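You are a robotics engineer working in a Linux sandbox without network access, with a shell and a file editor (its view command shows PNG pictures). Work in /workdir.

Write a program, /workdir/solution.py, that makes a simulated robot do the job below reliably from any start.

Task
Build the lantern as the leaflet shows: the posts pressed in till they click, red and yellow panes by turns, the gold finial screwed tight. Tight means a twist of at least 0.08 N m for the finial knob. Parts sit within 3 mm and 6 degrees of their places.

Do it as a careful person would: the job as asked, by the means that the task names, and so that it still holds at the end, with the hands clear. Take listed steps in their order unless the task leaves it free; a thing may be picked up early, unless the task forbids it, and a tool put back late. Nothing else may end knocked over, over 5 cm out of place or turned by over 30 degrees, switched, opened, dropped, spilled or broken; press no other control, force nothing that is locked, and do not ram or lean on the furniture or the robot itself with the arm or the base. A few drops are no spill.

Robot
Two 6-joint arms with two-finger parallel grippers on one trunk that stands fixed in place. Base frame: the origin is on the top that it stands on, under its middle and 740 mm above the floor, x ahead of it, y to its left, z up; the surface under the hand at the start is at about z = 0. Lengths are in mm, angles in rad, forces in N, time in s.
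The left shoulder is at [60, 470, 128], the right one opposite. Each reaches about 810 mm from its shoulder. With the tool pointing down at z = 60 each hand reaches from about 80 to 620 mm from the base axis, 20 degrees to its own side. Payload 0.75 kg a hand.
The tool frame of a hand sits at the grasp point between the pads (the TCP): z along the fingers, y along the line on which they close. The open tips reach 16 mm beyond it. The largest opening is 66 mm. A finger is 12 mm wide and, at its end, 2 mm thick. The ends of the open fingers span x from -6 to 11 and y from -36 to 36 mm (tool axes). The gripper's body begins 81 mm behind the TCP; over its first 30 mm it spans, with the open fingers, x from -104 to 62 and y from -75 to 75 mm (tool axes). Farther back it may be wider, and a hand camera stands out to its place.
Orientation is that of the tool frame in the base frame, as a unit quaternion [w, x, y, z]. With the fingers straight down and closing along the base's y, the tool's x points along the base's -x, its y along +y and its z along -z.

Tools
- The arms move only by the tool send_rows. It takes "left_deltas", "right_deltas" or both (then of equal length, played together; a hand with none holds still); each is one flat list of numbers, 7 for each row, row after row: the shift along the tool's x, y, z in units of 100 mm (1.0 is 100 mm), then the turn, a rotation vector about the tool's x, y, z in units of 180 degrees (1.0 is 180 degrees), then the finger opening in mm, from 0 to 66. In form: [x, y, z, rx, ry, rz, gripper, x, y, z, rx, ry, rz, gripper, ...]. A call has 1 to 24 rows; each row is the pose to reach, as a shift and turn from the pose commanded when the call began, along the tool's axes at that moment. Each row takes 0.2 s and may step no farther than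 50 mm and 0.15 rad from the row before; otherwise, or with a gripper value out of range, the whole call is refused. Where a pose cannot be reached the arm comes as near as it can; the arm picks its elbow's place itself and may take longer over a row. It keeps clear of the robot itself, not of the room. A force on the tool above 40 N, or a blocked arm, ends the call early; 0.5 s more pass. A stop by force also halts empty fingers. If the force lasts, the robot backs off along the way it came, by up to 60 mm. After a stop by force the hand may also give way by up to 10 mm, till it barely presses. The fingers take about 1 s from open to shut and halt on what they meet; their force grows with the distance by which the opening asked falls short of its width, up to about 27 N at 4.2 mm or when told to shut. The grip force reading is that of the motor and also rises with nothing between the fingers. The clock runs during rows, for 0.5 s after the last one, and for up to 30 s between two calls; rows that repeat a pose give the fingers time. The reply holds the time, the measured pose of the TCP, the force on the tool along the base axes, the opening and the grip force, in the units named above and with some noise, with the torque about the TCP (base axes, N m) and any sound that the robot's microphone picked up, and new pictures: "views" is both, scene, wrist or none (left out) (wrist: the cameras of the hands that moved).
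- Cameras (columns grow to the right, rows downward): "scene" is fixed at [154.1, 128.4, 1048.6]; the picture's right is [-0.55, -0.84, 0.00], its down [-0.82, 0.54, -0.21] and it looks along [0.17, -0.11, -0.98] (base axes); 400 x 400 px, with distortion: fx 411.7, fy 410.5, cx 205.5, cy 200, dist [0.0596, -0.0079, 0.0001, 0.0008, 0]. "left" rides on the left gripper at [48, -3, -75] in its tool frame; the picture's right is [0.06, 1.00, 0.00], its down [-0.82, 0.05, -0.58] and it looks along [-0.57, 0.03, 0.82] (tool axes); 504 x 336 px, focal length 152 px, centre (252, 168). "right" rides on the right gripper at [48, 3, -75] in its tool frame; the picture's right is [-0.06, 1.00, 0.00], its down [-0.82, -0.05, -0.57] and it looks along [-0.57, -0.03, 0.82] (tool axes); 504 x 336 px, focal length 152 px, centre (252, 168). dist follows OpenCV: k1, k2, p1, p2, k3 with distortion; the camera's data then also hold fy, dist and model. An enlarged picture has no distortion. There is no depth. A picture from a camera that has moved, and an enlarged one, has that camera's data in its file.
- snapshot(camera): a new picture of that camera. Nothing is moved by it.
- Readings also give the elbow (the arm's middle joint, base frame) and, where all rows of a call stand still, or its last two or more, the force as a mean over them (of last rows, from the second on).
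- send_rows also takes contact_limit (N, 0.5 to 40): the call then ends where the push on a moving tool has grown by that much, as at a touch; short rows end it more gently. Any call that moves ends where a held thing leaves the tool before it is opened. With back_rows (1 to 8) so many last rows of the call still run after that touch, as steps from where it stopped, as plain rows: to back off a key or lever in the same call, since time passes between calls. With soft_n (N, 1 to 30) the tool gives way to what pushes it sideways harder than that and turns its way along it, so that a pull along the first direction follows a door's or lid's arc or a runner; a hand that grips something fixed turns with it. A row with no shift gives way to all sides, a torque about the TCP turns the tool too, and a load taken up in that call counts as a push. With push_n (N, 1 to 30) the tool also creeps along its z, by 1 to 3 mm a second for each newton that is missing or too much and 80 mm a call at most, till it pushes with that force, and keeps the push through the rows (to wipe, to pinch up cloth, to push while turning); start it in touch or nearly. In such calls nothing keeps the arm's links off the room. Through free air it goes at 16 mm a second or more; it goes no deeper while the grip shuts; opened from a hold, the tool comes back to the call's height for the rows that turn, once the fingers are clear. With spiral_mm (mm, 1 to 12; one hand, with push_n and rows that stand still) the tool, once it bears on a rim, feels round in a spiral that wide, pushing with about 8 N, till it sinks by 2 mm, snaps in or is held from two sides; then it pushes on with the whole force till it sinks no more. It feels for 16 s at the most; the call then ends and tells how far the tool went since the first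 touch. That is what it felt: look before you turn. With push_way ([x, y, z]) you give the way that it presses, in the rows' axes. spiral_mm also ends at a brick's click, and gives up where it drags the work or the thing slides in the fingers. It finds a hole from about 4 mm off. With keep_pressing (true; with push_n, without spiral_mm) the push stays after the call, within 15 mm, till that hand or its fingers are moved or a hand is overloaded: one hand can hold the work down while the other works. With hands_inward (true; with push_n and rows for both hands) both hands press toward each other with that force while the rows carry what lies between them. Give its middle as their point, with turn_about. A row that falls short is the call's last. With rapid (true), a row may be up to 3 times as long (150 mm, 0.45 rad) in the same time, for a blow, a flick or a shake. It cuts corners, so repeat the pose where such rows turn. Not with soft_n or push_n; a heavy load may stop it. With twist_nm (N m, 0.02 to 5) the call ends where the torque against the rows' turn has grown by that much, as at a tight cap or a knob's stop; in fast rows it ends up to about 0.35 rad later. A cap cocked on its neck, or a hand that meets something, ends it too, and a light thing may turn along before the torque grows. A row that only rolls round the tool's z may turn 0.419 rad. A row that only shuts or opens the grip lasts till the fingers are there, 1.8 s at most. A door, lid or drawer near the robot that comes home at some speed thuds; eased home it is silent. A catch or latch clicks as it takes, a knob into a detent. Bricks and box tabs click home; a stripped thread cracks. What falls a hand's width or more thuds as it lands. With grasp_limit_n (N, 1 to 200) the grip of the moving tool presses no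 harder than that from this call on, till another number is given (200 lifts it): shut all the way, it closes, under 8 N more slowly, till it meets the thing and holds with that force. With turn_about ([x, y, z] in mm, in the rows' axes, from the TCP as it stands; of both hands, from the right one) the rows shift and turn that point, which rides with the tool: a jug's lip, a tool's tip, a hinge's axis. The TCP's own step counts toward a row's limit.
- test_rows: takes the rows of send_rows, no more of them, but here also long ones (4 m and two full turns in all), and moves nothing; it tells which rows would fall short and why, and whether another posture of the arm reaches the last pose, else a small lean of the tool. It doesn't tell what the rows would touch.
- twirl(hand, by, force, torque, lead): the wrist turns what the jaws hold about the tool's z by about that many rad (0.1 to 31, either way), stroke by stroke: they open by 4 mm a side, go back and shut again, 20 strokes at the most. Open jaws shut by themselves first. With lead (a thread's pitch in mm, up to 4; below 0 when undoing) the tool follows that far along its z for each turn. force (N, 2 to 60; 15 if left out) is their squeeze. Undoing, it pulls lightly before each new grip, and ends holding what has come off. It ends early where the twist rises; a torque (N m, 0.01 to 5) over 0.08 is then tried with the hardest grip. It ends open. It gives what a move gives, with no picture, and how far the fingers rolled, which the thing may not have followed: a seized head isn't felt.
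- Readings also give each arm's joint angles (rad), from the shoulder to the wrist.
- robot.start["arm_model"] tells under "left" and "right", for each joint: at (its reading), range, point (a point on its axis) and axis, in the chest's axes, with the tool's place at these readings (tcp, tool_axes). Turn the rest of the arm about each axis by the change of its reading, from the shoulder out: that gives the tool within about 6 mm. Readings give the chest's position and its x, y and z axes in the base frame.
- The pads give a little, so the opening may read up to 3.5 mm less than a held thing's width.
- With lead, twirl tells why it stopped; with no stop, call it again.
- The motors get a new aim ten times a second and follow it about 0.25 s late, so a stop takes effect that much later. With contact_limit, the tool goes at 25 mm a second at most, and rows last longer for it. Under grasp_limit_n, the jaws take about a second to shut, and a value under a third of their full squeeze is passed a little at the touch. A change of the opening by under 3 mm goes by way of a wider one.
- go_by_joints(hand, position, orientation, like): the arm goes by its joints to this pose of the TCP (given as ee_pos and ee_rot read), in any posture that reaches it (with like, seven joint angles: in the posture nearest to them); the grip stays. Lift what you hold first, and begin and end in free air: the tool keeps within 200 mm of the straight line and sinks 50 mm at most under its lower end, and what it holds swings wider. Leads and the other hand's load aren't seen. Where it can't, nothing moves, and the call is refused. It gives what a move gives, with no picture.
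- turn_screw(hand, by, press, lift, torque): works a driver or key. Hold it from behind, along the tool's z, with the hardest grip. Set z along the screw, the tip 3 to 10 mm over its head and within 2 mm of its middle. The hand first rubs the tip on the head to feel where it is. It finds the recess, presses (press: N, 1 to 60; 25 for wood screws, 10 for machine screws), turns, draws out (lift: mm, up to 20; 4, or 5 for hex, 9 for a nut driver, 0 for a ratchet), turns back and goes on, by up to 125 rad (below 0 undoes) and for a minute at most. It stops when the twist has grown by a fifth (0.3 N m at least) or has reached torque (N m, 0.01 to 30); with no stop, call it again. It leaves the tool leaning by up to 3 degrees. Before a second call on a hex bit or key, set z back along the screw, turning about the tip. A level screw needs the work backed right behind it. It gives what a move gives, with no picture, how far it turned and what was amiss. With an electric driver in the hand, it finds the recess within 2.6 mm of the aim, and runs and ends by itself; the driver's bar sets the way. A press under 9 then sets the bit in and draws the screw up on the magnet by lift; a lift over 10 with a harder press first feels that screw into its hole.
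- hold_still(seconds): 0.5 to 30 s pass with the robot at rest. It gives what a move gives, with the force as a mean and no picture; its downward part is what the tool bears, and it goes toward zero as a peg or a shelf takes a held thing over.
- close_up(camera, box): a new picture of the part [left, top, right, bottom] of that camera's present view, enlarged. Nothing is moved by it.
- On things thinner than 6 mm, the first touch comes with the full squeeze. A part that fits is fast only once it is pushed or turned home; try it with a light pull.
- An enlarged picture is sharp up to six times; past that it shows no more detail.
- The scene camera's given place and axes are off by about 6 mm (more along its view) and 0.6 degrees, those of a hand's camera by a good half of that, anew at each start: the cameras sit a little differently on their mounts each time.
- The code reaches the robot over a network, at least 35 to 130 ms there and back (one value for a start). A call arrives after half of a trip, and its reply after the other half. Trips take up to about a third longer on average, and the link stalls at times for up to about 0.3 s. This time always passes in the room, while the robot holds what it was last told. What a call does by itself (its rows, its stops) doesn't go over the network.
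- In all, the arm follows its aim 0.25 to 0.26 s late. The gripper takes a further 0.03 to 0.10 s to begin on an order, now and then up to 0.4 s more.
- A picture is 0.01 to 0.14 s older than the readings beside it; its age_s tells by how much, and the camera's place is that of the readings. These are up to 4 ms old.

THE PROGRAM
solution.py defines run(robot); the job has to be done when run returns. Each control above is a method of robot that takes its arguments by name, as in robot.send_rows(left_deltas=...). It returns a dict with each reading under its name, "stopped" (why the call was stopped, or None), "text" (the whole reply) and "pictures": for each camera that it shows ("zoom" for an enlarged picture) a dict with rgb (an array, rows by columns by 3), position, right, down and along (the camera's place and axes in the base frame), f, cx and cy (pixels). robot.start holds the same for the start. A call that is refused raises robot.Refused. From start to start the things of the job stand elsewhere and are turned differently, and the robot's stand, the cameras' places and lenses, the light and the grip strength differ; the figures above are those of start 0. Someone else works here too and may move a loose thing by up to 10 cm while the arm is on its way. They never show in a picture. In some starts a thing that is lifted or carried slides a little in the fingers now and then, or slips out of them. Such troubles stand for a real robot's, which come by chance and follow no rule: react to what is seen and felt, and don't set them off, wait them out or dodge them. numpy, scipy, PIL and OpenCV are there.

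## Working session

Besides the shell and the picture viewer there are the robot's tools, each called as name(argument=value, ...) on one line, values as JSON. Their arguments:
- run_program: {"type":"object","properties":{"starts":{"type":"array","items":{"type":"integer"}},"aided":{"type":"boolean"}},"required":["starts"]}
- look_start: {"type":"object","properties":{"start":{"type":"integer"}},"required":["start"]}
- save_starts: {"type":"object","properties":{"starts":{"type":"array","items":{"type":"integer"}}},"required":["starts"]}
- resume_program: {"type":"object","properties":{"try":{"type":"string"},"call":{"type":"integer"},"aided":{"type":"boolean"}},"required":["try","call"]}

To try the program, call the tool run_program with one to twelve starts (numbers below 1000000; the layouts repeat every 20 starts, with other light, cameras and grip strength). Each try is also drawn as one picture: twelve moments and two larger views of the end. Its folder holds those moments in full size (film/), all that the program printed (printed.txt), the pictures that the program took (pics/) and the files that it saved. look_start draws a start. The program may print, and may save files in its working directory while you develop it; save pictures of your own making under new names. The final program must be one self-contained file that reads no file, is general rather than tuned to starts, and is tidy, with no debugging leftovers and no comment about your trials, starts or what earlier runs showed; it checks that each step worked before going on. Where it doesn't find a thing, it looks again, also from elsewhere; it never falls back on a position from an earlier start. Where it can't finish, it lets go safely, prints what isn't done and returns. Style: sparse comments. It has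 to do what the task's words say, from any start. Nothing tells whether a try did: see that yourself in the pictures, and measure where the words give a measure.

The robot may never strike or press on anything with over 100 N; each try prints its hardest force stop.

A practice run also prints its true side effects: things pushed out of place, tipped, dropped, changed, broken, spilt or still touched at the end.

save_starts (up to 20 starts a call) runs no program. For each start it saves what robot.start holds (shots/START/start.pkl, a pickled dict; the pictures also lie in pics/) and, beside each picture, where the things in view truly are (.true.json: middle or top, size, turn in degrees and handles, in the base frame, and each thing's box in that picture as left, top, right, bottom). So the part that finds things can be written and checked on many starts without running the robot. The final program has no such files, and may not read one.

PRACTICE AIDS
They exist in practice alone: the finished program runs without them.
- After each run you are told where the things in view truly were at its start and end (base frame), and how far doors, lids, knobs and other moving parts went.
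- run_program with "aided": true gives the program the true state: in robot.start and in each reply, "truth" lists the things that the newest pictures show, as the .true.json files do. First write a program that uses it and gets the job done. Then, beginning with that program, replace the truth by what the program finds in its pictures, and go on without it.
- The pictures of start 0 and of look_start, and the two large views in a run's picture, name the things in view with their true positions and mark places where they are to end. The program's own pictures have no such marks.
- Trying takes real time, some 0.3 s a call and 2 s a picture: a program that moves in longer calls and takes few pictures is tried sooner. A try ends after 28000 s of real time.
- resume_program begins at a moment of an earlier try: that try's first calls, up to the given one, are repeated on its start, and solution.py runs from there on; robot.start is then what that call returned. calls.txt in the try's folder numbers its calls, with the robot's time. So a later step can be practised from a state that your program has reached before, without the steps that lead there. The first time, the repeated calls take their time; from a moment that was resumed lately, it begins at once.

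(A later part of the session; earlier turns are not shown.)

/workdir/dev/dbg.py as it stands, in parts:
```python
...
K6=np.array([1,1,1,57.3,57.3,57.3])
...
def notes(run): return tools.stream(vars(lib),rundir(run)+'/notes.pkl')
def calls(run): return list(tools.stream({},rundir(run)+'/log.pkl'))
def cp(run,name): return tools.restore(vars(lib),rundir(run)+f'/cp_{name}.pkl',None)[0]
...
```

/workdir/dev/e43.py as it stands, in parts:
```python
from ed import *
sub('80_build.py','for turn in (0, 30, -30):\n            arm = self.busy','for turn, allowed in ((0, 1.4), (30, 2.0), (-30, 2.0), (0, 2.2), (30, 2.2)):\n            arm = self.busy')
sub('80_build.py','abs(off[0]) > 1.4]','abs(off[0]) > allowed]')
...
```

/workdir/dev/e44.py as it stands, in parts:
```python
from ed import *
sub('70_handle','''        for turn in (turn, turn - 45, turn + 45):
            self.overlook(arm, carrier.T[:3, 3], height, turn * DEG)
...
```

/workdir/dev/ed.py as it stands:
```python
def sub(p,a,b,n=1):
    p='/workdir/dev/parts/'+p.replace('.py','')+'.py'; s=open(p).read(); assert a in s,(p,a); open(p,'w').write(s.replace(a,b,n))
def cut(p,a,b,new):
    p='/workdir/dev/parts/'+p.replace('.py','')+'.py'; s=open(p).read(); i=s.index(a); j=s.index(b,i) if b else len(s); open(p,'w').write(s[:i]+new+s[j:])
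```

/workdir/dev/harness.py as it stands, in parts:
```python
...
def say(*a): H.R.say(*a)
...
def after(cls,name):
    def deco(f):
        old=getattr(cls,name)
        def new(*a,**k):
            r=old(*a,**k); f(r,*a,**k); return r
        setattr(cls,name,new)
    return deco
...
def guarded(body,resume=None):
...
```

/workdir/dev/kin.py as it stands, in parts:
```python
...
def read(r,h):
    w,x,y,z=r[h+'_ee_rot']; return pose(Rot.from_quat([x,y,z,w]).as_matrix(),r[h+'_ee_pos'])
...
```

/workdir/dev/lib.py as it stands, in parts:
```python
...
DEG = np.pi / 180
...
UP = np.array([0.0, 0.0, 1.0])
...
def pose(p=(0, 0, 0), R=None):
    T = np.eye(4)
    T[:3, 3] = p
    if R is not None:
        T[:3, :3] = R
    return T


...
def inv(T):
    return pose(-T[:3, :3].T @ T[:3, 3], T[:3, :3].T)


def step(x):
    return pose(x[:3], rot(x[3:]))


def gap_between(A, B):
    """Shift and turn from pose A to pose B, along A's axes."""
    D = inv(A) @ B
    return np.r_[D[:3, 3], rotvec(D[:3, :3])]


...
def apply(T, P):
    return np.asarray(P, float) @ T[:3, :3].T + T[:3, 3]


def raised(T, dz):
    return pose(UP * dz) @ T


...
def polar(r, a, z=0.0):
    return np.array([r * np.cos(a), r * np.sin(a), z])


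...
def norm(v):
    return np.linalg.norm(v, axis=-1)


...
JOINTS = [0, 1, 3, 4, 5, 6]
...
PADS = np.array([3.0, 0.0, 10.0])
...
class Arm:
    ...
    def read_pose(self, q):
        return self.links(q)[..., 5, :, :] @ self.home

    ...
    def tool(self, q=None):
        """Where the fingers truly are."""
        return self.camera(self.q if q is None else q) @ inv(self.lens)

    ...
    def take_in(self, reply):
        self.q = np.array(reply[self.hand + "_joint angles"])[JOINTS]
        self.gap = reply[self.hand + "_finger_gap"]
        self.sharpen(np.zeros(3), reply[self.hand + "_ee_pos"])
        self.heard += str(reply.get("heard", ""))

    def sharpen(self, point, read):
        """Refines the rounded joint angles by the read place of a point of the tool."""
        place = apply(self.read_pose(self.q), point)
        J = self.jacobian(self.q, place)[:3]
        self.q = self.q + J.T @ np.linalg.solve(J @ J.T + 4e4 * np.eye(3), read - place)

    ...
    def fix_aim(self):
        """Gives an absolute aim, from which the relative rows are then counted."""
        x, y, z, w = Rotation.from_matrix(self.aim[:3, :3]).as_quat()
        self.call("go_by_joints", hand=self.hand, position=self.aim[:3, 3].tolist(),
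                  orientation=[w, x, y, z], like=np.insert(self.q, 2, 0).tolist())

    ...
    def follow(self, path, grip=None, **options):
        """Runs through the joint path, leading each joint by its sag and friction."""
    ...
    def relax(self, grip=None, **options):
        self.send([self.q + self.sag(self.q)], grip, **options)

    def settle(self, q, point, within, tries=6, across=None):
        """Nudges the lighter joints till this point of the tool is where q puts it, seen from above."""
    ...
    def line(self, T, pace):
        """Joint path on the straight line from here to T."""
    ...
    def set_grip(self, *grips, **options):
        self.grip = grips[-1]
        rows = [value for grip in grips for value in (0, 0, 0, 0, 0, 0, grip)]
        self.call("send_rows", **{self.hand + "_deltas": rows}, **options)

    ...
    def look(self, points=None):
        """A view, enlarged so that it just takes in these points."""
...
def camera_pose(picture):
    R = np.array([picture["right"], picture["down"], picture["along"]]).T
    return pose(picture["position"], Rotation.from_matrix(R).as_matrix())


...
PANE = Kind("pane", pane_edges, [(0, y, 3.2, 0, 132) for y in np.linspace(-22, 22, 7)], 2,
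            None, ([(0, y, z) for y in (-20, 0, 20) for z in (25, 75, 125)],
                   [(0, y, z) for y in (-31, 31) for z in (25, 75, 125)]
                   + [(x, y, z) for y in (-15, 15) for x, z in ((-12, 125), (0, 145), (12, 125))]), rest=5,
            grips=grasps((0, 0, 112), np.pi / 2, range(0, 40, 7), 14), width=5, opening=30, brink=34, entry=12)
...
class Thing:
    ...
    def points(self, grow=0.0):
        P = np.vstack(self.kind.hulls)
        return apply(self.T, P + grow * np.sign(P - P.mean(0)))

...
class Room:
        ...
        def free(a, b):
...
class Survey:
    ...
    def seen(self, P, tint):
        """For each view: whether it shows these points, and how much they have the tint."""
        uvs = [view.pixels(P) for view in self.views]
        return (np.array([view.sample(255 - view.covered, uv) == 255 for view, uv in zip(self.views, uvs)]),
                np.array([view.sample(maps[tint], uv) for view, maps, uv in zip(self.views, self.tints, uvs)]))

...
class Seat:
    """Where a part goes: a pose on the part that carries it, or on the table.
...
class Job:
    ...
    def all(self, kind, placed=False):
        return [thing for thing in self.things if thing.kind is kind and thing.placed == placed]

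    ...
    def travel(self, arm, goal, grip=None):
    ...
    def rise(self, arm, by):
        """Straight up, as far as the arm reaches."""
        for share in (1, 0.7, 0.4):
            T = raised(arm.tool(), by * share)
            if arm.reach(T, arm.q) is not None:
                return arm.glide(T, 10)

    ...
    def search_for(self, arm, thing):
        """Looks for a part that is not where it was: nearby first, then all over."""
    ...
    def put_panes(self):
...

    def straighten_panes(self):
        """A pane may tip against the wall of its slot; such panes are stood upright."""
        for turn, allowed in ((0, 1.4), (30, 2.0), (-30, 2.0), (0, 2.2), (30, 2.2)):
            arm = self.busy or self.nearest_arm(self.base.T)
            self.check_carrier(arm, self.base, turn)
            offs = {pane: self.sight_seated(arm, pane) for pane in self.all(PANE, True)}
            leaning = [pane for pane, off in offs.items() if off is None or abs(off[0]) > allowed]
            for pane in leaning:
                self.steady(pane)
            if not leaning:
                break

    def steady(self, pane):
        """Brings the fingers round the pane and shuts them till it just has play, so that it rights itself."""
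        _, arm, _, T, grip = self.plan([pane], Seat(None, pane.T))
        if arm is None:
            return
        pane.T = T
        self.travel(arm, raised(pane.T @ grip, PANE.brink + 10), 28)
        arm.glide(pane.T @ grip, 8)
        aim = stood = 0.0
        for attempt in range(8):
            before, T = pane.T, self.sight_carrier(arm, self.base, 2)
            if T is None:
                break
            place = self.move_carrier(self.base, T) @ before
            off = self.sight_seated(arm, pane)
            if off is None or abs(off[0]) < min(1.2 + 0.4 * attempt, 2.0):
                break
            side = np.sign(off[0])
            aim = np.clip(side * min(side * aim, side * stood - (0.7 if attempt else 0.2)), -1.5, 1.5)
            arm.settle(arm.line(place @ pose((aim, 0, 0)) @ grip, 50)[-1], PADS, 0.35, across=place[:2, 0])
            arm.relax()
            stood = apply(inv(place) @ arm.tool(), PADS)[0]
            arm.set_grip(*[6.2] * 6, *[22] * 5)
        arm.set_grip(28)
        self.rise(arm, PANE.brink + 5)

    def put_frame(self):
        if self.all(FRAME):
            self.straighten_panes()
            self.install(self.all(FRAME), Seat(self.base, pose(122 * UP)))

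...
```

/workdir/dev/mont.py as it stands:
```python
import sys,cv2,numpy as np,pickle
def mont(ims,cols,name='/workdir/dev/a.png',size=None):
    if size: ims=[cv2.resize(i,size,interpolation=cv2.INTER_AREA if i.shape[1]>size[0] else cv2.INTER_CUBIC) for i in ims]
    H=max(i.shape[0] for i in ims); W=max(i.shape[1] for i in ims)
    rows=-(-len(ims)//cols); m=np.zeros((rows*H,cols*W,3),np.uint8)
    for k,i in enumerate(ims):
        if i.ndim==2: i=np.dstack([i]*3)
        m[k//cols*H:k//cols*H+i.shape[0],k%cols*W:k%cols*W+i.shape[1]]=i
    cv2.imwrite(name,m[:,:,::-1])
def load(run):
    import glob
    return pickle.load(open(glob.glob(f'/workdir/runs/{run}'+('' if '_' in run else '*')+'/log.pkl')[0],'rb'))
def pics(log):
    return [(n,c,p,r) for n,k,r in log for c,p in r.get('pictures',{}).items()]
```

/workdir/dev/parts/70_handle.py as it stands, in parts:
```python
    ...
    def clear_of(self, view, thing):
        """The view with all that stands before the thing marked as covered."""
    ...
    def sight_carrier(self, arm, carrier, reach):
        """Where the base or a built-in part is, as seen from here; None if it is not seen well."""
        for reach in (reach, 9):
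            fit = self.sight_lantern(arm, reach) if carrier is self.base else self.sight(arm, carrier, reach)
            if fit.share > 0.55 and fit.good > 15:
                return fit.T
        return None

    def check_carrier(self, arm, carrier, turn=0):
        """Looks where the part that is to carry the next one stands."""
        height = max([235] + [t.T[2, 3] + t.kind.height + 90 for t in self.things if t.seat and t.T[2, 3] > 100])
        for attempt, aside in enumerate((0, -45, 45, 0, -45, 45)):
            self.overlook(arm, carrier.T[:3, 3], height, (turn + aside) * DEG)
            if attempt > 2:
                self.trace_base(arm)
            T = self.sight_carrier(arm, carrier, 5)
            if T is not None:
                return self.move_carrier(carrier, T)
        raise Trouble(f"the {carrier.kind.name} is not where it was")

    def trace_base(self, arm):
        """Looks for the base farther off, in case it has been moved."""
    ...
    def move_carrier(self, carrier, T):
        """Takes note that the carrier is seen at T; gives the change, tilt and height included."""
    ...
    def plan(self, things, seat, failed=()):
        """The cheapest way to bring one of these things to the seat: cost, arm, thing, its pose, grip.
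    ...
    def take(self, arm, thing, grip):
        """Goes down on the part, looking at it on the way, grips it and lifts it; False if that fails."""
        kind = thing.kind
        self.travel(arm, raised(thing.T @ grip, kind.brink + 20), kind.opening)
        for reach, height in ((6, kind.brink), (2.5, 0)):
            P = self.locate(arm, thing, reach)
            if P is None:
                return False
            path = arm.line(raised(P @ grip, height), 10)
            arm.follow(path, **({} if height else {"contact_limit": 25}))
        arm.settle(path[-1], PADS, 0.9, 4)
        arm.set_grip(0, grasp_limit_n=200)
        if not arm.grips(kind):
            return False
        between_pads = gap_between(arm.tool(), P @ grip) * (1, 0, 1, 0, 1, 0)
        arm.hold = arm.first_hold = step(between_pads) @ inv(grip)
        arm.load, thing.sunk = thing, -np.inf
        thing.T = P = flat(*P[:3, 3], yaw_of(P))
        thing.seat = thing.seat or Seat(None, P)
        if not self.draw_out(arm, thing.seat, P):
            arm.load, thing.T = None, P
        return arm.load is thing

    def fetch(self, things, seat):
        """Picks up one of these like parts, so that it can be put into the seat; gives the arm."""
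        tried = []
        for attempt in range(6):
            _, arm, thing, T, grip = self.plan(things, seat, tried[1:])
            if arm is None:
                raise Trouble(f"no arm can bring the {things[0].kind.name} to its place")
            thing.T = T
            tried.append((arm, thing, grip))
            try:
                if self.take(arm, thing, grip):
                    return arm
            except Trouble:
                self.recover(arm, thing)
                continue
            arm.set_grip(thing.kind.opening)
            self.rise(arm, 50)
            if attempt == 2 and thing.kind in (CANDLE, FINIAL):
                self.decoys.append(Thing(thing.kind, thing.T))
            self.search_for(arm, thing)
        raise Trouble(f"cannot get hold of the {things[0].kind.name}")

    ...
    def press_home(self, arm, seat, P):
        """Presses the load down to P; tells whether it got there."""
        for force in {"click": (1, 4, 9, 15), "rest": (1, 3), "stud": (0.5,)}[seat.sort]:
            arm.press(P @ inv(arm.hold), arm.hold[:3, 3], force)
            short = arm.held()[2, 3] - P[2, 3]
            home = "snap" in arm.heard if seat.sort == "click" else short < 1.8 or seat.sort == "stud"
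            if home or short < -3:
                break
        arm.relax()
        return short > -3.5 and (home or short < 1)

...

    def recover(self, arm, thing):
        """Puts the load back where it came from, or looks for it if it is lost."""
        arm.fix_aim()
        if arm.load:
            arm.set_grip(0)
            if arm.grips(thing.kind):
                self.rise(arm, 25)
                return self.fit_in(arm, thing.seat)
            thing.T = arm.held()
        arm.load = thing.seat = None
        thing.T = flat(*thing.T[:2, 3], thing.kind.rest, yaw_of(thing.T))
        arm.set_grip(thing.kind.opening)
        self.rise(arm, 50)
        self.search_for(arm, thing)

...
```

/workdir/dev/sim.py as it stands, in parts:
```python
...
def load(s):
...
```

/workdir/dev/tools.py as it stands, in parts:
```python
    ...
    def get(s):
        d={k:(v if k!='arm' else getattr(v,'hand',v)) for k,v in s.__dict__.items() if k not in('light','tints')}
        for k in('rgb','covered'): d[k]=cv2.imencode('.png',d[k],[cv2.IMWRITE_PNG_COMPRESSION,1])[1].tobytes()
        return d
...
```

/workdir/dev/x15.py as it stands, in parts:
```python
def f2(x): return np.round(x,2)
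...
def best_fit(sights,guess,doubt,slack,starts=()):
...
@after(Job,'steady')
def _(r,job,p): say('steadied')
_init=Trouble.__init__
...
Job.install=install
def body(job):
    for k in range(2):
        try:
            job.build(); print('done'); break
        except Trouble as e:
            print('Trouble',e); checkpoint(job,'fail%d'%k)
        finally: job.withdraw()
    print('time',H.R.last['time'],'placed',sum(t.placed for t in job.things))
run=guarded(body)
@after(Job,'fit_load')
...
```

```bash
cd /workdir/dev; grep -c "seated pane.*None" ../runs/03[019]_start*/trace.txt | grep -v ":0"; cat > e45.py <<'EOF'
from ed import *
cut('80_build','    def straighten_panes(self):','    def put_frame(self):','''    def straighten_panes(self):
        """A pane may tip against the wall of its slot; goes round till all stand upright."""
        for _ in range(4):
            if not sum(self.steady(pane) for pane in self.all(PANE, True)):
                return

    def sight_lean(self, arm, pane):
        """The pane's place as seen from here, and how far it leans off it at the grip (nan: not seen)."""
        before, T = pane.T, self.sight_carrier(arm, self.base, 2)
        place = before if T is None else self.move_carrier(self.base, T) @ before
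        view = self.clear_of(arm.look(pane.points(12)), pane)
        starts = [place @ step((0, 0, 0, 0, lean, 0)) for lean in (-0.06, -0.03, 0.03, 0.06)]
        fit = best_fit([(view, pane.edges)], place, (0.3, 0.5, 0.5, 0.003, 0.04, 0.005), 3, starts)
        return place, apply(inv(place) @ fit.T, 112 * UP)[0] if fit.share > 0.45 and T is not None else np.nan

    def steady(self, pane):
        """Looks along the pane, and rights it if it leans; True if it did lean."""
        _, arm, _, T, grip = self.plan([pane], Seat(None, pane.T))
        if arm is None:
            return False
        pane.T = T
        self.travel(arm, raised(T @ grip, PANE.brink + 10), 28)
        for attempt in range(5):
            place, lean = self.sight_lean(arm, pane)
            if not abs(lean) > 1.3:
                break
            path = arm.line(place @ grip, 8)
            arm.follow(path)
            arm.settle(path[-1], PADS, 0.5, across=place[:2, 0])
            self.guide_upright(arm, pane)
        if attempt:
            self.rise(arm, PANE.brink + 5)
        return attempt > 0

    def guide_upright(self, arm, pane):
        """Shuts the fingers till the pane just has play, and moves them till it stands free."""
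        arm.relax()
        arm.set_grip(*[6.2] * 5)
        for _ in range(8):
            place, lean = self.sight_lean(arm, pane)
            if not abs(lean) > 0.45:
                break
            goal = pose(-np.clip(lean, -2, 2) * place[:3, 0]) @ arm.tool()
            arm.settle(arm.line(goal, 50)[-1], PADS, 0.25, across=place[:2, 0])
            arm.relax()
        arm.set_grip(*[28] * 6)

''')
sub('70_handle','''        return short > -3.5 and (home or short < 1)''','''        return short > -3.5 and (home or short < (3.2 if seat.sort == "rest" else 1))''')
sub('70_handle','"contact_limit": 25','"contact_limit": 32')
sub('70_handle','''            except Trouble:
                self.recover(arm, thing)
                continue
            arm.set_grip(thing.kind.opening)''','''            except Trouble:
                if arm.load:
                    self.recover(arm, thing)
                else:
                    self.back_off(arm, thing)
                continue
            self.back_off(arm, thing)''')
sub('70_handle','''            self.back_off(arm, thing)
            self.rise(arm, 50)
''','''            self.back_off(arm, thing)
''')
sub('70_handle','''    def recover(self, arm, thing):''','''    def back_off(self, arm, thing):
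        arm.fix_aim()
        arm.set_grip(thing.kind.opening)
        self.rise(arm, 50)

    def recover(self, arm, thing):''')
sub('70_handle','''        arm.set_grip(thing.kind.opening)
        self.rise(arm, 50)
        self.search_for(arm, thing)

    def set_down''','''        self.back_off(arm, thing)
        self.search_for(arm, thing)

    def set_down''')
sub('70_handle','''            if attempt > 2:
                self.trace_base(arm)''','''            if attempt > 2 and carrier is self.base:
                self.trace_base(arm)''')
EOF
python3 e45.py; python3 - <<'EOF'
s=open('/workdir/dev/x15.py').read()
s=s.replace("def _(r,job,p): say('steadied')","def _(r,job,p): say('steadied' if r else 'upright')\n@after(Job,'sight_lean')\ndef _(r,job,arm,p): say('  LEAN',arm.hand,f2(p.T[:2,3]),'%+.2f'%r[1],'gap',arm.gap,'fingers %+.2f'%apply(inv(r[0])@arm.tool(),PADS)[0])")
open('/workdir/dev/x15.py','w').write(s)
s=s.replace("run=guarded(body)","run=guarded(body,'/workdir/runs/039_start61/cp_12.pkl')").replace("def body(job):","def body(job):\n    job.put_panes(); job.straighten_panes(); return")
open('/workdir/dev/x21.py','w').write(s)
EOF
./build.sh x21.py; sed -n '/def fetch/,/putting in/p' parts/70_handle.py; grep -n "checkpoint 1[23]" ../runs/039_start61/trace.txt; sed -n 1,3p ../runs/039_start61/calls.txt
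```

```text
    def fetch(self, things, seat):
        """Picks up one of these like parts, so that it can be put into the seat; gives the arm."""
        tried = []
        for attempt in range(6):
            _, arm, thing, T, grip = self.plan(things, seat, tried[1:])
            if arm is None:
                raise Trouble(f"no arm can bring the {things[0].kind.name} to its place")
            thing.T = T
            tried.append((arm, thing, grip))
            try:
                if self.take(arm, thing, grip):
                    return arm
            except Trouble:
                if arm.load:
                    self.recover(arm, thing)
                else:
                    self.back_off(arm, thing)
                continue
            self.back_off(arm, thing)
            if attempt == 2 and thing.kind in (CANDLE, FINIAL):
                self.decoys.append(Thing(thing.kind, thing.T))
            self.search_for(arm, thing)
        raise Trouble(f"cannot get hold of the {things[0].kind.name}")

    # ------------------------------------------------------------ putting in
253:[447 694s] checkpoint 12
370:[634 922s] checkpoint 13
1 3.6 s send_rows
2 4.3 s go_by_joints
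3 7.9 s send_rows
```

resume_program(try="039_start61", call=447)

```text
start 61: the program ran to its end; ended at 1001 s after 324 calls; force stops 0; side effects: none; picture: runs/040_start61/film.png
truly, at the start (base frame, mm): electric candle middle [489.0, 119.0, 36.0], turned -14.0 degrees; red pane middle [376.0, -261.0, 71.0], turned -73.0 degrees; yellow pane middle [396.0, -338.0, 71.0], turned -73.0 degrees; red pane middle [416.0, -249.0, 71.0], turned -73.0 degrees; yellow pane middle [439.0, -325.0, 71.0], turned -73.0 degrees; red pane middle [459.0, -236.0, 71.0], turned -73.0 degrees; yellow pane middle [482.0, -312.0, 71.0], turned -73.0 degrees; lantern frame middle [157.0, 164.0, 7.0], turned 99.0 degrees; lantern roof middle [188.0, -290.0, 35.0], turned -18.0 degrees; lantern post middle [363.0, 243.0, 79.0], turned 96.0 degrees; lantern post middle [368.0, 192.0, 79.0], turned 96.0 degrees; lantern post middle [374.0, 140.0, 79.0], turned 96.0 degrees; lantern post middle [414.0, 249.0, 79.0], turned 96.0 degrees; lantern post middle [420.0, 198.0, 79.0], turned 96.0 degrees; lantern post middle [426.0, 146.0, 79.0], turned 96.0 degrees; finial knob middle [288.0, 125.0, 22.0], turned -159.0 degrees
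truly, at the end (base frame, mm): electric candle middle [285.0, -70.0, 54.0], turned -14.0 degrees; red pane middle [314.0, -19.0, 84.0], turned -30.0 degrees; yellow pane middle [255.0, -19.0, 84.0], turned -150.0 degrees; red pane middle [226.0, -70.0, 84.0], turned -90.0 degrees; yellow pane middle [256.0, -121.0, 84.0], turned -30.0 degrees; red pane middle [315.0, -121.0, 84.0], turned -150.0 degrees; yellow pane middle [344.0, -70.0, 84.0], turned -90.0 degrees; lantern frame middle [157.0, 164.0, 7.0], turned 99.0 degrees; lantern roof middle [188.0, -290.0, 35.0], turned -18.0 degrees; lantern post middle [285.0, -138.0, 92.0], turned 46.0 degrees; lantern post middle [344.0, -104.0, 92.0], turned 75.0 degrees; lantern post middle [226.0, -37.0, 92.0], turned 75.0 degrees; lantern post middle [226.0, -105.0, 92.0], turned 60.0 degrees; lantern post middle [344.0, -36.0, 92.0], turned 75.0 degrees; lantern post middle [285.0, -2.0, 92.0], turned 75.0 degrees; finial knob middle [288.0, 125.0, 22.0], turned -159.0 degrees
```

```bash
cd /workdir/runs; grep -E "LEAN|steadied|upright|TROUBLE|Error" 040_start61/trace.txt | cut -c1-100
```

```text
[479 744s]   LEAN right [250.88 -22.27] +0.10 gap 28.0 fingers -0.46
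[479 744s] upright
[485 754s]   LEAN left [310.4  -23.08] +2.39 gap 28.0 fingers +1.09
[494 763s]   LEAN left [310.41 -22.36] +0.24 gap 6.0 fingers +0.56
[497 765s]   LEAN left [310.38 -22.58] -2.98 gap 28.0 fingers +0.94
[502 770s]   LEAN left [310.52 -22.66] +0.39 gap 6.1 fingers -0.34
[505 773s]   LEAN left [310.48 -22.52] +2.96 gap 28.1 fingers +0.02
[512 779s]   LEAN left [310.44 -22.56] +0.37 gap 6.1 fingers +0.18
[515 782s]   LEAN left [310.45 -22.57] -4.89 gap 28.1 fingers +0.10
[521 788s]   LEAN left [310.33 -22.53] +0.42 gap 6.2 fingers -0.17
[524 790s]   LEAN left [310.11 -22.52] +0.14 gap 28.2 fingers -0.15
[525 793s] steadied
[532 807s]   LEAN right [ 250.71 -124.49] +5.98 gap 28.0 fingers +0.40
[542 817s]   LEAN right [ 250.96 -124.32] -1.34 gap 6.0 fingers -1.82
[546 818s]   LEAN right [ 250.97 -124.33] -1.30 gap 6.0 fingers -1.78
[550 820s]   LEAN right [ 250.99 -124.45] -1.27 gap 6.0 fingers -1.77
[554 822s]   LEAN right [ 251.07 -124.46] -1.12 gap 6.0 fingers -1.67
[558 824s]   LEAN right [ 251.04 -124.84] -0.97 gap 6.0 fingers -1.60
[563 827s]   LEAN right [ 250.9  -124.57] -1.47 gap 6.0 fingers -1.92
[568 829s]   LEAN right [ 251.12 -124.72] -1.35 gap 6.0 fingers -1.91
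[572 831s]   LEAN right [ 251.14 -124.92] -1.21 gap 6.0 fingers -1.84
[577 835s]   LEAN right [ 251.17 -124.74] -3.45 gap 28.0 fingers -2.36
[584 841s]   LEAN right [ 251.05 -124.4 ] -1.20 gap 6.0 fingers -1.73
[588 843s]   LEAN right [ 251.05 -124.42] -1.16 gap 6.0 fingers -1.70
[592 844s]   LEAN right [ 251.06 -124.47] -1.01 gap 6.0 fingers -1.56
[596 846s]   LEAN right [ 251.1  -124.44] -0.89 gap 6.0 fingers -1.53
[600 848s]   LEAN right [ 251.2  -124.44] -0.90 gap 6.0 fingers -1.49
[604 850s]   LEAN right [ 251.19 -124.51] -0.75 gap 6.0 fingers -1.41
[613 856s]   LEAN right [ 250.81 -124.55] -2.00 gap 6.0 fingers -2.43
[619 859s]   LEAN right [ 251.04 -124.44] -1.51 gap 6.0 fingers -2.04
[624 863s]   LEAN right [ 251.3  -124.55] -6.88 gap 28.0 fingers -1.19
[633 870s]   LEAN right [ 250.97 -124.45] -0.84 gap 6.0 fingers -1.35
[642 876s]   LEAN right [ 250.99 -124.5 ] -1.41 gap 6.0 fingers -1.78
[646 878s]   LEAN right [ 250.94 -124.53] -1.34 gap 6.0 fingers -1.72
[650 880s]   LEAN right [ 251.2  -124.76] -1.57 gap 6.0 fingers -1.98
[654 882s]   LEAN right [ 251.16 -124.55] -1.13 gap 6.0 fingers -1.59
[658 884s]   LEAN right [ 251.35 -124.75] -1.01 gap 6.0 fingers -1.58
[667 890s]   LEAN right [ 251.06 -124.62] -1.30 gap 6.0 fingers -1.76
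[671 892s]   LEAN right [ 251.26 -124.56] -1.55 gap 6.0 fingers -1.96
[677 896s]   LEAN right [ 251.05 -124.57] -0.07 gap 28.0 fingers -1.50
[678 899s] steadied
[682 904s]   LEAN right [221.8  -73.43] +6.01 gap 28.0 fingers +0.27
[687 910s]   LEAN right [220.99 -73.3 ] -0.46 gap 6.0 fingers -0.10
[692 913s]   LEAN right [221.17 -73.21] -0.80 gap 6.0 fingers -0.29
[701 919s]   LEAN right [221.17 -73.37] -0.51 gap 6.0 fingers -0.50
[707 922s]   LEAN right [221.13 -73.67] -0.21 gap 6.0 fingers -0.41
[710 925s]   LEAN right [221.08 -73.6 ] -0.41 gap 28.0 fingers -0.33
[711 927s] steadied
[715 932s]   LEAN right [339.03 -73.95] +3.74 gap 28.0 fingers -1.42
[720 938s]   LEAN right [339.2  -73.73] -0.58 gap 6.1 fingers -0.16
[726 941s]   LEAN right [339.13 -73.91] -0.71 gap 6.1 fingers -0.06
[730 943s]   LEAN right [339.28 -73.65] -0.58 gap 6.1 fingers -0.13
[734 945s]   LEAN right [339.16 -73.75] -0.21 gap 6.1 fingers +0.10
[737 947s]   LEAN right [339.23 -73.76] -0.01 gap 28.1 fingers -0.07
[738 950s] steadied
[742 955s]   LEAN right [ 309.89 -124.28] -0.11 gap 28.1 fingers +0.44
[742 955s] upright
[746 959s]   LEAN right [251.02 -22.45] +0.09 gap 28.1 fingers -0.12
[746 959s] upright
[752 970s]   LEAN left [310.56 -22.94] -0.05 gap 28.2 fingers +0.33
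[752 970s] upright
[759 985s]   LEAN right [ 251.06 -124.43] -0.11 gap 28.1 fingers -0.28
[759 985s] upright
[763 991s]   LEAN right [221.55 -73.45] -0.35 gap 28.1 fingers +0.32
[763 991s] upright
[767 994s]   LEAN right [339.02 -73.99] +0.07 gap 28.1 fingers +0.96
[767 994s] upright
[771 1000s]   LEAN right [ 309.79 -124.62] -0.01 gap 28.1 fingers -0.07
[771 1000s] upright
```

```bash
cd /workdir/dev; cat > q22.py <<'EOF'
from dbg import *
import sys
run=sys.argv[1]; a,b=int(sys.argv[2]),int(sys.argv[3]); off=int(sys.argv[4]); ang=float(sys.argv[5])*DEG
C=calls(run); n0=polar(1,ang); t0=np.cross(UP,n0); p0=None
for i in range(a-off,b-off+1):
    n,k,r=C[i]
    if 'time' not in r: continue
    h='left' if ('left_deltas' in k or k.get('hand')=='left') else 'right'
    p=np.array(r[h+'_ee_pos']); p0=p if p0 is None else p0; d=np.array(k.get(h+'_deltas',[0]*7)).reshape(-1,7)
    print(i+off,n[:4],len(d),r['time'],'n %+.1f t %+.1f z %.1f'%((p-p0)@n0,(p-p0)@t0,p[2]),np.array(r[h+'_joint angles'])[JOINTS].round(3).tolist(),'F',r[h+'_contact_force'],'g',r[h+'_finger_gap'],r[h+'_grasp_force'],'cmd',(d[-1,:3]*100).round(1),(d[-1,3:6]*180).round(1))
EOF
python3 q22.py 040_start61 533 577 447 60
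```

```text
533 send 10 810.1 n +0.0 t +0.0 z 140.1 [1.005, 0.159, 1.67, 0.152, 1.286, -1.696] F [-0.2, -0.3, -2.3] g 28.0 0.0 cmd [ 6.8  2.  43.9] [ 0.  -0.1  0.4]
534 send 1 810.9 n +0.0 t +0.0 z 140.2 [1.005, 0.159, 1.67, 0.152, 1.286, -1.696] F [0.9, 2.0, -1.0] g 28.0 0.1 cmd [0.8 0.4 1.1] [-0.6 -0.1 -0.1]
535 send 1 811.6 n -0.9 t -0.4 z 140.1 [1.005, 0.159, 1.67, 0.15, 1.292, -1.695] F [-0.6, 0.2, -2.2] g 28.0 0.0 cmd [-0.   0.3 -0. ] [-0.1 -0.   0. ]
536 send 1 812.4 n -1.0 t -0.5 z 140.2 [1.005, 0.159, 1.67, 0.148, 1.292, -1.695] F [0.5, 1.1, -0.7] g 28.0 0.1 cmd [ 0.2 -1.1 -0. ] [0.3 0.  0. ]
537 send 1 813.2 n -0.9 t -0.4 z 140.3 [1.005, 0.159, 1.67, 0.148, 1.292, -1.695] F [0.6, 0.5, -1.2] g 28.0 0.1 cmd [-0.2 -0.3  0. ] [ 0.1  0.  -0. ]
538 send 1 813.9 n -0.8 t -0.4 z 140.4 [1.005, 0.159, 1.67, 0.148, 1.292, -1.695] F [0.1, -0.3, -1.7] g 28.0 0.1 cmd [ 0.  -0.3  0. ] [ 0.1  0.  -0. ]
539 send 1 814.7 n -0.8 t -0.4 z 140.4 [1.005, 0.159, 1.67, 0.148, 1.292, -1.695] F [3.2, 4.0, 0.7] g 28.0 0.2 cmd [ 0.4  1.5 -0.4] [-0.4  0.1 -0. ]
540 send 5 816.6 n -0.8 t -0.4 z 140.5 [1.005, 0.159, 1.67, 0.15, 1.29, -1.695] F [3.1, 4.2, 0.8] g 6.0 0.0 cmd [0. 0. 0.] [0. 0. 0.]
543 send 1 817.7 n -0.9 t -0.4 z 140.5 [1.005, 0.159, 1.67, 0.15, 1.29, -1.695] F [-0.2, 0.9, -0.6] g 6.0 0.1 cmd [ 1.1 -0.6 -0.5] [0.5 0.  0.2]
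544 send 1 818.5 n -0.8 t -0.4 z 140.6 [1.005, 0.159, 1.67, 0.15, 1.29, -1.695] F [3.5, 5.2, 1.3] g 6.0 0.0 cmd [-1.1  0.5  0.4] [-0.4 -0.1 -0.2]
547 send 1 819.5 n -0.9 t -0.4 z 140.6 [1.005, 0.159, 1.67, 0.15, 1.29, -1.695] F [0.5, 0.9, -1.5] g 6.0 0.1 cmd [ 1.1 -0.5 -0.5] [0.4 0.1 0.2]
548 send 1 820.3 n -0.8 t -0.5 z 140.7 [1.005, 0.159, 1.67, 0.15, 1.29, -1.695] F [2.5, 3.8, 0.2] g 6.0 0.0 cmd [-1.1  0.5  0.4] [-0.4 -0.1 -0.2]
551 send 1 821.4 n -0.8 t -0.6 z 140.7 [1.005, 0.157, 1.67, 0.15, 1.29, -1.695] F [-0.2, 0.3, -1.0] g 6.0 0.0 cmd [ 1.2 -0.4 -0.5] [0.4 0.1 0.2]
552 send 1 822.1 n -0.7 t -0.5 z 140.8 [1.005, 0.157, 1.67, 0.15, 1.29, -1.695] F [0.7, 0.4, -0.4] g 6.0 0.1 cmd [-1.   0.4  0.3] [-0.3 -0.1 -0.2]
555 send 1 823.2 n -1.0 t -1.3 z 140.9 [1.004, 0.157, 1.67, 0.15, 1.29, -1.698] F [-0.3, 0.6, -1.0] g 6.0 0.1 cmd [ 1.1 -0.4 -0.5] [0.3 0.1 0.2]
556 send 1 824.0 n -1.0 t -1.6 z 141.0 [1.004, 0.157, 1.67, 0.15, 1.29, -1.698] F [-0.8, -1.1, -1.1] g 6.0 0.1 cmd [-0.5  0.5  0.2] [-0.3 -0.1 -0.3]
559 send 1 825.1 n -0.7 t -2.6 z 141.0 [1.0, 0.157, 1.67, 0.15, 1.29, -1.7] F [0.7, -0.1, -0.5] g 6.0 0.1 cmd [ 1.6 -0.2 -0.3] [0.3 0.1 0.2]
560 send 1 825.9 n -1.1 t -2.6 z 140.7 [1.0, 0.157, 1.672, 0.15, 1.29, -1.7] F [3.6, 6.7, 2.5] g 6.0 0.0 cmd [-0.1  1.4 -0. ] [-0.4 -0.1  0. ]
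561 send 1 826.6 n -1.1 t -2.6 z 140.6 [1.0, 0.157, 1.672, 0.15, 1.29, -1.7] F [-0.4, 0.8, -2.6] g 6.0 0.0 cmd [-0.1 -1.   0.3] [ 0.2 -0.  -0.1]
564 send 1 827.7 n -1.0 t -3.7 z 140.9 [0.997, 0.157, 1.672, 0.15, 1.29, -1.703] F [0.8, 1.7, -1.3] g 6.0 0.0 cmd [ 1.2 -0.7 -0.6] [0.4 0.1 0.2]
565 send 1 828.5 n -0.9 t -3.8 z 140.9 [0.997, 0.157, 1.672, 0.15, 1.29, -1.702] F [1.3, 2.9, 0.2] g 6.0 0.1 cmd [ 0.1  0.1 -0. ] [-0. -0.  0.]
566 send 1 829.2 n -0.9 t -3.8 z 141.0 [0.997, 0.157, 1.672, 0.15, 1.29, -1.702] F [-0.2, 1.7, -0.9] g 6.0 0.0 cmd [-0.1  0.5  0.2] [-0.3 -0.1 -0.1]
569 send 1 830.3 n -0.9 t -3.9 z 141.0 [0.997, 0.157, 1.672, 0.15, 1.29, -1.702] F [0.4, 1.8, -0.5] g 6.0 0.0 cmd [ 1.3 -0.4 -0.5] [0.4 0.1 0.2]
570 send 1 831.1 n -0.9 t -3.9 z 141.1 [0.997, 0.157, 1.672, 0.15, 1.29, -1.702] F [0.6, 0.9, 0.7] g 6.0 0.1 cmd [-1.2  0.4  0.4] [-0.4 -0.1 -0.2]
573 send 1 832.2 n -0.8 t -3.9 z 141.2 [0.997, 0.157, 1.672, 0.15, 1.29, -1.702] F [1.1, 1.2, -0.1] g 6.0 0.0 cmd [ 1.3 -0.2 -0.5] [0.3 0.1 0.2]
574 send 1 833.0 n -0.8 t -3.9 z 141.2 [0.997, 0.155, 1.672, 0.15, 1.29, -1.702] F [1.9, 3.0, -0.3] g 6.0 0.0 cmd [-1.3  0.2  0.3] [-0.3 -0.1 -0.2]
575 send 6 834.9 n -1.4 t -3.7 z 141.3 [0.997, 0.155, 1.67, 0.15, 1.293, -1.702] F [-2.8, -2.8, -2.8] g 28.0 0.1 cmd [0 0 0] [0 0 0]
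```

```bash
cd /workdir/dev; cat > q23.py <<'EOF'
from dbg import *
import json,os
job=cp('039_start61','12'); arm=job.arms[1]; C=calls('040_start61')
P=sorted(glob.glob('/workdir/runs/040_start61/pics/*.json')); print(len(P),P[:3])
pics=iter(P)
n0=polar(1,60*DEG)
for i,(n,k,r) in enumerate(C):
    if i==0: continue
    if 'time' in r:
        q=np.array(r['right_joint angles'])[JOINTS]; raw=arm.read_pose(q)[:3,3]-r['right_ee_pos']; arm.take_in(r); ee=np.array(r['right_ee_pos'])
        if 536<=i+447<=548: print(i+447,'send raw',raw,'after',arm.read_pose(arm.q)[:3,3]-ee,'n %.2f'%(apply(arm.tool(),PADS)@n0))
    else:
        j=json.load(open(next(pics)))
        if 536<=i+447<=548:
            before=apply(arm.read_pose(arm.q),arm.mount[:3,3])-j['position']; arm.sharpen(arm.mount[:3,3],np.array(j['position']))
            print(i+447,'look raw',before,'after',apply(arm.read_pose(arm.q),arm.mount[:3,3])-j['position'],'tcp',arm.read_pose(arm.q)[:3,3]-ee,'n %.2f'%(apply(arm.tool(),PADS)@n0))
print(arm.mount, C[0][2].keys())
EOF
python3 q23.py
```

```text
122 ['/workdir/runs/040_start61/pics/495_zoom.json', '/workdir/runs/040_start61/pics/499_zoom.json', '/workdir/runs/040_start61/pics/502_zoom.json']
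536 send raw [0.59 0.1  0.47] after [0.1  0.02 0.05] n 16.98
537 send raw [ 0.59 -0.    0.37] after [0.1  0.   0.04] n 17.05
538 send raw [ 0.59 -0.1   0.27] after [ 0.1  -0.02  0.03] n 17.12
539 send raw [ 0.59 -0.1   0.27] after [ 0.1  -0.02  0.03] n 17.12
540 send raw [0.51 0.44 0.23] after [ 0.11  0.13 -0.01] n 17.26
541 look raw [  1.1   -0.69 -45.17] after [ 0.34 -0.28 -6.1 ] tcp [ 2.98  5.98 39.24] n 25.03
542 look raw [-0.96  2.12 38.8 ] after [-1.22 -1.06  5.59] tcp [-0.57 -2.13  5.83] n 15.05
543 send raw [0.51 0.54 0.23] after [ 0.12  0.16 -0.02] n 17.20
544 send raw [0.51 0.44 0.13] after [ 0.11  0.14 -0.03] n 17.27
545 look raw [-0.2   1.71 -0.19] after [ 0.12  0.52 -0.08] tcp [ 0.46 -1.06  0.06] n 16.38
546 look raw [ 0.12  0.52 -0.18] after [ 0.08  0.18 -0.05] tcp [ 0.43 -1.4   0.19] n 16.06
547 send raw [0.51 0.54 0.13] after [ 0.12  0.17 -0.04] n 17.21
548 send raw [0.41 0.44 0.03] after [ 0.1   0.14 -0.04] n 17.32
[[ -0.06  -0.82  -0.58  47.63]
 [  1.    -0.05  -0.03   2.14]
 [  0.    -0.58   0.82 -73.68]
 [  0.     0.     0.     1.  ]] dict_keys(['stopped', 'text', 'time', 'left_ee_pos', 'left_ee_rot', 'left_contact_force', 'left_torque', 'left_finger_gap', 'left_grasp_force', 'left_joint angles', 'left_elbow', 'right_ee_pos', 'right_ee_rot', 'right_contact_force', 'right_torque', 'right_finger_gap', 'right_grasp_force', 'right_joint angles', 'right_elbow', 'chest position', 'chest axes', '2.55 times; it has an f, cx and cy of its own', 'arm_model'])
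```

```bash
cd /workdir/dev; cat > q24.py <<'EOF'
from dbg import *
import json,os
for run in('039_start61','039_start57','039_start63'):
    job=cp(run,'12'); C=calls(run)
    rows={'left':[],'right':[]}; last=None
    for i,(n,k,r) in enumerate(C):
        if 'time' in r: last=r; continue
        f=glob.glob(f'/workdir/runs/{run}/pics/{i:03d}_*.json')
        if not f: continue
        j=json.load(open(f[0])); h=k['camera']; arm=job.arms[h=='right']
        w,x,y,z=last[h+'_ee_rot']; E=pose(last[h+'_ee_pos'],Rotation.from_quat([x,y,z,w]).as_matrix())
        q=np.array(last[h+'_joint angles'])[JOINTS]; M=arm.read_pose(q); cam=camera_pose(j)
        arm.take_in(last); t0=apply(arm.tool(),PADS); arm.sharpen(arm.mount[:3,3],np.array(j['position'])); t1=apply(arm.tool(),PADS)
        rows[h].append(np.r_[(inv(E)@cam)[:3,3],gap_between(E,M)*K6,q[5],norm(t1-t0)])
    for h in rows:
        A=np.array(rows[h]); arm=job.arms[h=='right']
        print(run,h,len(A),'mount used',arm.mount[:3,3]); print('  mean',np.median(A,0)); print('  sd  ',1.48*np.median(abs(A-np.median(A,0)),0),'p90 jump',np.percentile(A[:,-1],90).round(2))
print(C[0][2]['arm_model']['right']); print(j)
EOF
python3 q24.py
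```

```text
039_start61 left 30 mount used [ 47.66  -2.62 -74.31]
  mean [-31.33 -76.22 -94.87  -0.05   0.07   0.04   0.02  -0.03   0.04   0.17 182.36]
  sd   [109.67 131.66  89.62   0.22   0.3    0.46   0.06   0.07   0.05   0.46  95.1 ] p90 jump 250.93
039_start61 right 29 mount used [ 47.63   2.14 -73.68]
  mean [-53.99 -18.93 -40.89  -0.25  -0.04  -0.08   0.     0.02  -0.    -0.18 129.72]
  sd   [109.02 141.2   41.47   0.25   0.37   0.38   0.06   0.06   0.07   0.84 104.77] p90 jump 253.31
039_start57 left 20 mount used [ 47.83  -2.83 -74.06]
  mean [ 54.26 -63.77 -87.98  -0.04   0.28  -0.05  -0.     0.01   0.     0.07 209.86]
  sd   [ 86.2  208.27  39.67   0.25   0.21   0.25   0.06   0.07   0.09   0.25 149.54] p90 jump 333.06
039_start57 right 30 mount used [ 48.21   2.47 -74.06]
  mean [ 27.69  -4.   -52.21   0.01  -0.05  -0.14  -0.     0.     0.02   0.09 128.03]
  sd   [ 63.35  76.48  38.4    0.21   0.34   0.37   0.05   0.07   0.05   0.79 154.07] p90 jump 405.44
039_start63 left 22 mount used [ 47.49  -3.01 -74.09]
  mean [ 61.75 -32.42 -75.13  -0.08  -0.08   0.03   0.02  -0.03   0.02  -0.02  93.3 ]
  sd   [ 51.18 151.59  35.97   0.32   0.2    0.27   0.07   0.1    0.04   0.18  73.33] p90 jump 268.48
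039_start63 right 24 mount used [ 47.85   2.26 -74.15]
  mean [ 10.59  -3.35 -48.99   0.06   0.05  -0.    -0.    -0.02  -0.    -0.6  133.03]
  sd   [119.37  95.48  46.25   0.19   0.27   0.28   0.06   0.11   0.07   0.83  75.21] p90 jump 239.85
{'at': [0.90373, 0.2721, 0.0, 1.24058, 0.00105, 1.6455, 0.89919], 'range': [[-3.05433, 3.05433], [-1.81514, 1.22173], [0.0, 0.0], [0.03491, 3.10669], [-3.05433, 3.05433], [-1.8326, 2.19911], [-3.05433, 3.05433]], 'point': [[60.0, -470.0, -48.0], [60.0, -470.0, 0.0], [60.0, -470.0, 0.0], [145.4, -361.6, 273.0], [268.9, -204.8, 284.6], [330.7, -126.3, 290.4], [329.5, -127.6, 185.7]], 'axis': [[0.0, 0.0, 1.0], [-0.7856, 0.6187, 0.0], [0.0, 0.0, 0.0], [-0.7856, 0.6187, 0.0], [0.6177, 0.7843, 0.0581], [-0.7856, 0.6187, 0.001], [-0.011, -0.0123, -0.9999]], 'slides': [False, False, False, False, False, False, False], 'tcp': [328.6, -128.8, 90.7], 'tool_axes': [[-0.9999, -0.0037, 0.0102], [-0.0038, 0.9999, -0.0123], [-0.0102, -0.0123, -0.9999]]}
{'position': [270.6, 61.4, 269.5], 'right': [0.4927, 0.8697, -0.0305], 'down': [0.6612, -0.3514, 0.6628], 'along': [0.5657, -0.3467, -0.7481], 'f': 205.8, 'cx': 341.4, 'cy': 227.6, 'age_s': 0.117}
```

```bash
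cd /workdir/dev; cat > q25.py <<'EOF'
from dbg import *
import json,os
run='040_start61'; job=cp('039_start61','12'); C=calls(run); seen=set()
print(open(f'/workdir/runs/{run}/calls.txt').read().split('\n')[535:547]); print(sorted(os.listdir(f'/workdir/runs/{run}/pics'))[:30:2])
for n in notes(run):
    if n[1]!='fit' or n[0] in seen: continue
    seen.add(n[0]); i=n[0]-447; v=n[3]; h=C[i][1]['camera']; arm=job.arms[h=='right']
    r=[c for c in C[:i] if 'time' in c[2]][-1][2]; arm.take_in(r)
    if n[0]<720 and n[0]%3==0: print(n[0],h,n[2][:12],'tcp(view q)-ee',arm.read_pose(v.q)[:3,3]-r[h+'_ee_pos'],'take_in',arm.read_pose(arm.q)[:3,3]-r[h+'_ee_pos'],'roll %.2f'%v.q[5])
EOF
python3 q25.py | cut -c1-200
```

```text
['536 812.4 s send_rows', '537 813.2 s send_rows', '538 813.9 s send_rows', '539 814.7 s send_rows', '540 816.6 s send_rows', '541 816.7 s close_up', '542 816.9 s close_up', '543 817.7 s send_rows', '
['495_zoom.json', '499_zoom.json', '502_zoom.json', '506_zoom.json', '509_zoom.json', '512_zoom.json', '513_zoom.json', '524_zoom.json', '528_zoom.json', '529_zoom.json', '534_zoom.json', '535_zoom.js
453 right sight pane r tcp(view q)-ee [ 0.05 -1.04  0.03] take_in [0.12 0.09 0.02] roll -1.62
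501 left sight_lanter tcp(view q)-ee [-0.08 -0.05 -0.06] take_in [0.02 0.07 0.04] roll 0.68
504 left sight_lanter tcp(view q)-ee [-0.17  0.07 -0.28] take_in [0.01 0.07 0.04] roll 0.68
531 right sight_lanter tcp(view q)-ee [ 0.25 -1.2  -0.02] take_in [-0.04  0.04  0.  ] roll -1.67
546 right sight_lean tcp(view q)-ee [ 0.43 -1.4   0.2 ] take_in [ 0.11  0.14 -0.03] roll -1.69
549 right sight_lanter tcp(view q)-ee [ 0.41 -1.1   0.13] take_in [ 0.1   0.14 -0.04] roll -1.69
558 right sight_lean tcp(view q)-ee [ 0.48 -1.32 -0.04] take_in [0.   0.24 0.02] roll -1.70
567 right sight_lanter tcp(view q)-ee [ 0.42 -1.23  0.12] take_in [ 0.04  0.07 -0.03] roll -1.70
576 right sight_lanter tcp(view q)-ee [ 0.55 -1.3   0.31] take_in [0.06 0.1  0.11] roll -1.70
588 right sight_lean tcp(view q)-ee [ 0.13 -1.5   0.18] take_in [0.03 0.03 0.03] roll -1.69
591 right sight_lanter tcp(view q)-ee [ 0.39 -1.04  0.21] take_in [0.06 0.07 0.01] roll -1.69
600 right sight_lean tcp(view q)-ee [ 0.39 -1.41  0.27] take_in [0.03 0.03 0.04] roll -1.69
603 right sight_lanter tcp(view q)-ee [ 0.51 -1.14  0.04] take_in [ 0.05  0.03 -0.03] roll -1.69
612 right sight_lanter tcp(view q)-ee [ 0.32 -1.28  0.08] take_in [ 0.05 -0.01 -0.06] roll -1.69
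618 right sight_lanter tcp(view q)-ee [ 0.19 -1.03  0.23] take_in [ 0.08  0.16 -0.06] roll -1.69
624 right sight_lean tcp(view q)-ee [ 0.42 -1.65  0.2 ] take_in [0.01 0.02 0.05] roll -1.69
633 right sight_lean tcp(view q)-ee [ 0.42 -1.59  0.3 ] take_in [ 0.04 -0.01 -0.04] roll -1.69
642 right sight_lean tcp(view q)-ee [ 0.28 -1.46  0.22] take_in [0.07 0.09 0.04] roll -1.69
645 right sight_lanter tcp(view q)-ee [ 0.27 -1.24 -0.09] take_in [ 0.05  0.05 -0.01] roll -1.69
654 right sight_lean tcp(view q)-ee [ 0.53 -1.57 -0.08] take_in [ 0.08  0.06 -0.05] roll -1.69
657 right sight_lanter tcp(view q)-ee [ 0.46 -1.37  0.14] take_in [-0.04  0.04  0.06] roll -1.70
666 right sight_lanter tcp(view q)-ee [ 0.48 -1.29  0.04] take_in [ 0.   -0.03  0.05] roll -1.70
681 right sight_lanter tcp(view q)-ee [-0.44 -0.72 -0.13] take_in [ 0.03  0.1  -0.07] roll -0.47
687 right sight_lean tcp(view q)-ee [-0.9  -1.34  0.09] take_in [-0.11 -0.08  0.09] roll -0.48
714 right sight_lanter tcp(view q)-ee [-0.24 -0.94 -0.02] take_in [ 0.06  0.01 -0.07] roll -0.70
```

```bash
cd /workdir/dev; cat > q26.py <<'EOF'
from dbg import *
for run in['039_start%d'%s for s in(61,55,56,57,58,62,63,65)]:
    job=cp(run,'12'); C=calls(run); seen=set(); A={'left':[],'right':[]}
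    for n in notes(run):
        if n[1]!='fit' or n[0] in seen: continue
        seen.add(n[0]); i=n[0]; v=n[3]
        if 'camera' not in C[i][1] or 'time' in C[i-1][2] or not hasattr(v,'q'): continue
        h=C[i][1]['camera']; arm=job.arms[h=='right']
        r=[c for c in C[:i] if 'time' in c[2]][-1][2]; T=arm.read_pose(v.q)
        A[h].append(T[:3,:3].T@(T[:3,3]-r[h+'_ee_pos']))
    print(run,*[f'{h} {len(a)} med {np.median(a,0)} sd {np.std(a,0)} |' for h,a in A.items()], job.arms[1].mount[:3,3])
EOF
python3 q26.py; cat ../start0/pics/000_right.json; echo; python3 -c "
import pickle;d=pickle.load(open('/workdir/shots/0/start.pkl','rb'));print(d['right_ee_pos'],d['right_ee_rot'],{k:v for k,v in d['pictures']['right'].items() if k!='rgb'}, d['arm_model']['right']['tcp'],d['chest position'])"
```

```text
039_start61 left 34 med [0.18 0.17 0.21] sd [0.21 0.18 0.12] | right 42 med [ 1.13  0.4  -0.21] sd [0.26 0.41 0.15] | [ 47.63   2.14 -73.68]
039_start55 left 28 med [ 0.48  0.49 -0.01] sd [0.23 0.26 0.35] | right 43 med [ 0.76  0.7  -0.11] sd [0.28 0.36 0.17] | [ 48.01   2.22 -73.9 ]
039_start56 left 42 med [-0.28 -0.51 -0.21] sd [0.16 0.2  0.18] | right 31 med [-0.19 -1.22 -0.49] sd [0.29 0.47 0.37] | [ 47.42   3.74 -73.61]
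039_start57 left 25 med [ 0.02  0.12 -0.18] sd [0.23 0.31 0.2 ] | right 50 med [ 0.14  0.2  -0.07] sd [0.17 0.2  0.16] | [ 48.21   2.47 -74.06]
039_start58 left 39 med [0.66 0.24 0.24] sd [0.21 0.21 0.28] | right 29 med [ 0.46  0.29 -0.13] sd [0.26 0.34 0.19] | [ 48.21   2.45 -74.06]
039_start62 left 26 med [ 0.28  0.05 -0.03] sd [0.16 0.15 0.16] | right 34 med [ 1.13 -0.18 -0.2 ] sd [0.28 0.19 0.33] | [ 47.4    2.36 -73.88]
039_start63 left 28 med [ 0.27  0.45 -0.02] sd [0.24 0.19 0.17] | right 33 med [0.91 0.63 0.23] sd [0.38 0.34 0.14] | [ 47.85   2.26 -74.15]
039_start65 left 25 med [-0.12 -0.21  0.01] sd [0.18 0.12 0.13] | right 27 med [-0.66 -0.02 -0.06] sd [0.29 0.24 0.19] | [ 48.46   3.39 -74.17]
{"position": [255.8, -175.4, 322.6], "right": [0.0538, 0.9985, -0.0125], "down": [0.8227, -0.0372, 0.5672], "along": [0.5659, -0.0408, -0.8234], "f": 151.9, "cx": 252.0, "cy": 168.0, "age_s": 0.038}
[303.6, -179.3, 248.5] [-0.004, -0.003, 1.0, -0.006] {'position': array([ 255.8, -175.4,  322.6]), 'right': array([ 0.0538,  0.9985, -0.0125]), 'down': array([ 0.8227, -0.0372,  0.5672]), 'along': array([ 0.5659, -0.0408, -0.8234]), 'f': 151.9, 'cx': 252.0, 'cy': 168.0, 'age_s': 0.038} [303.5, -179.5, 120.4] [-0.0, 0.1, 128.0]
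```

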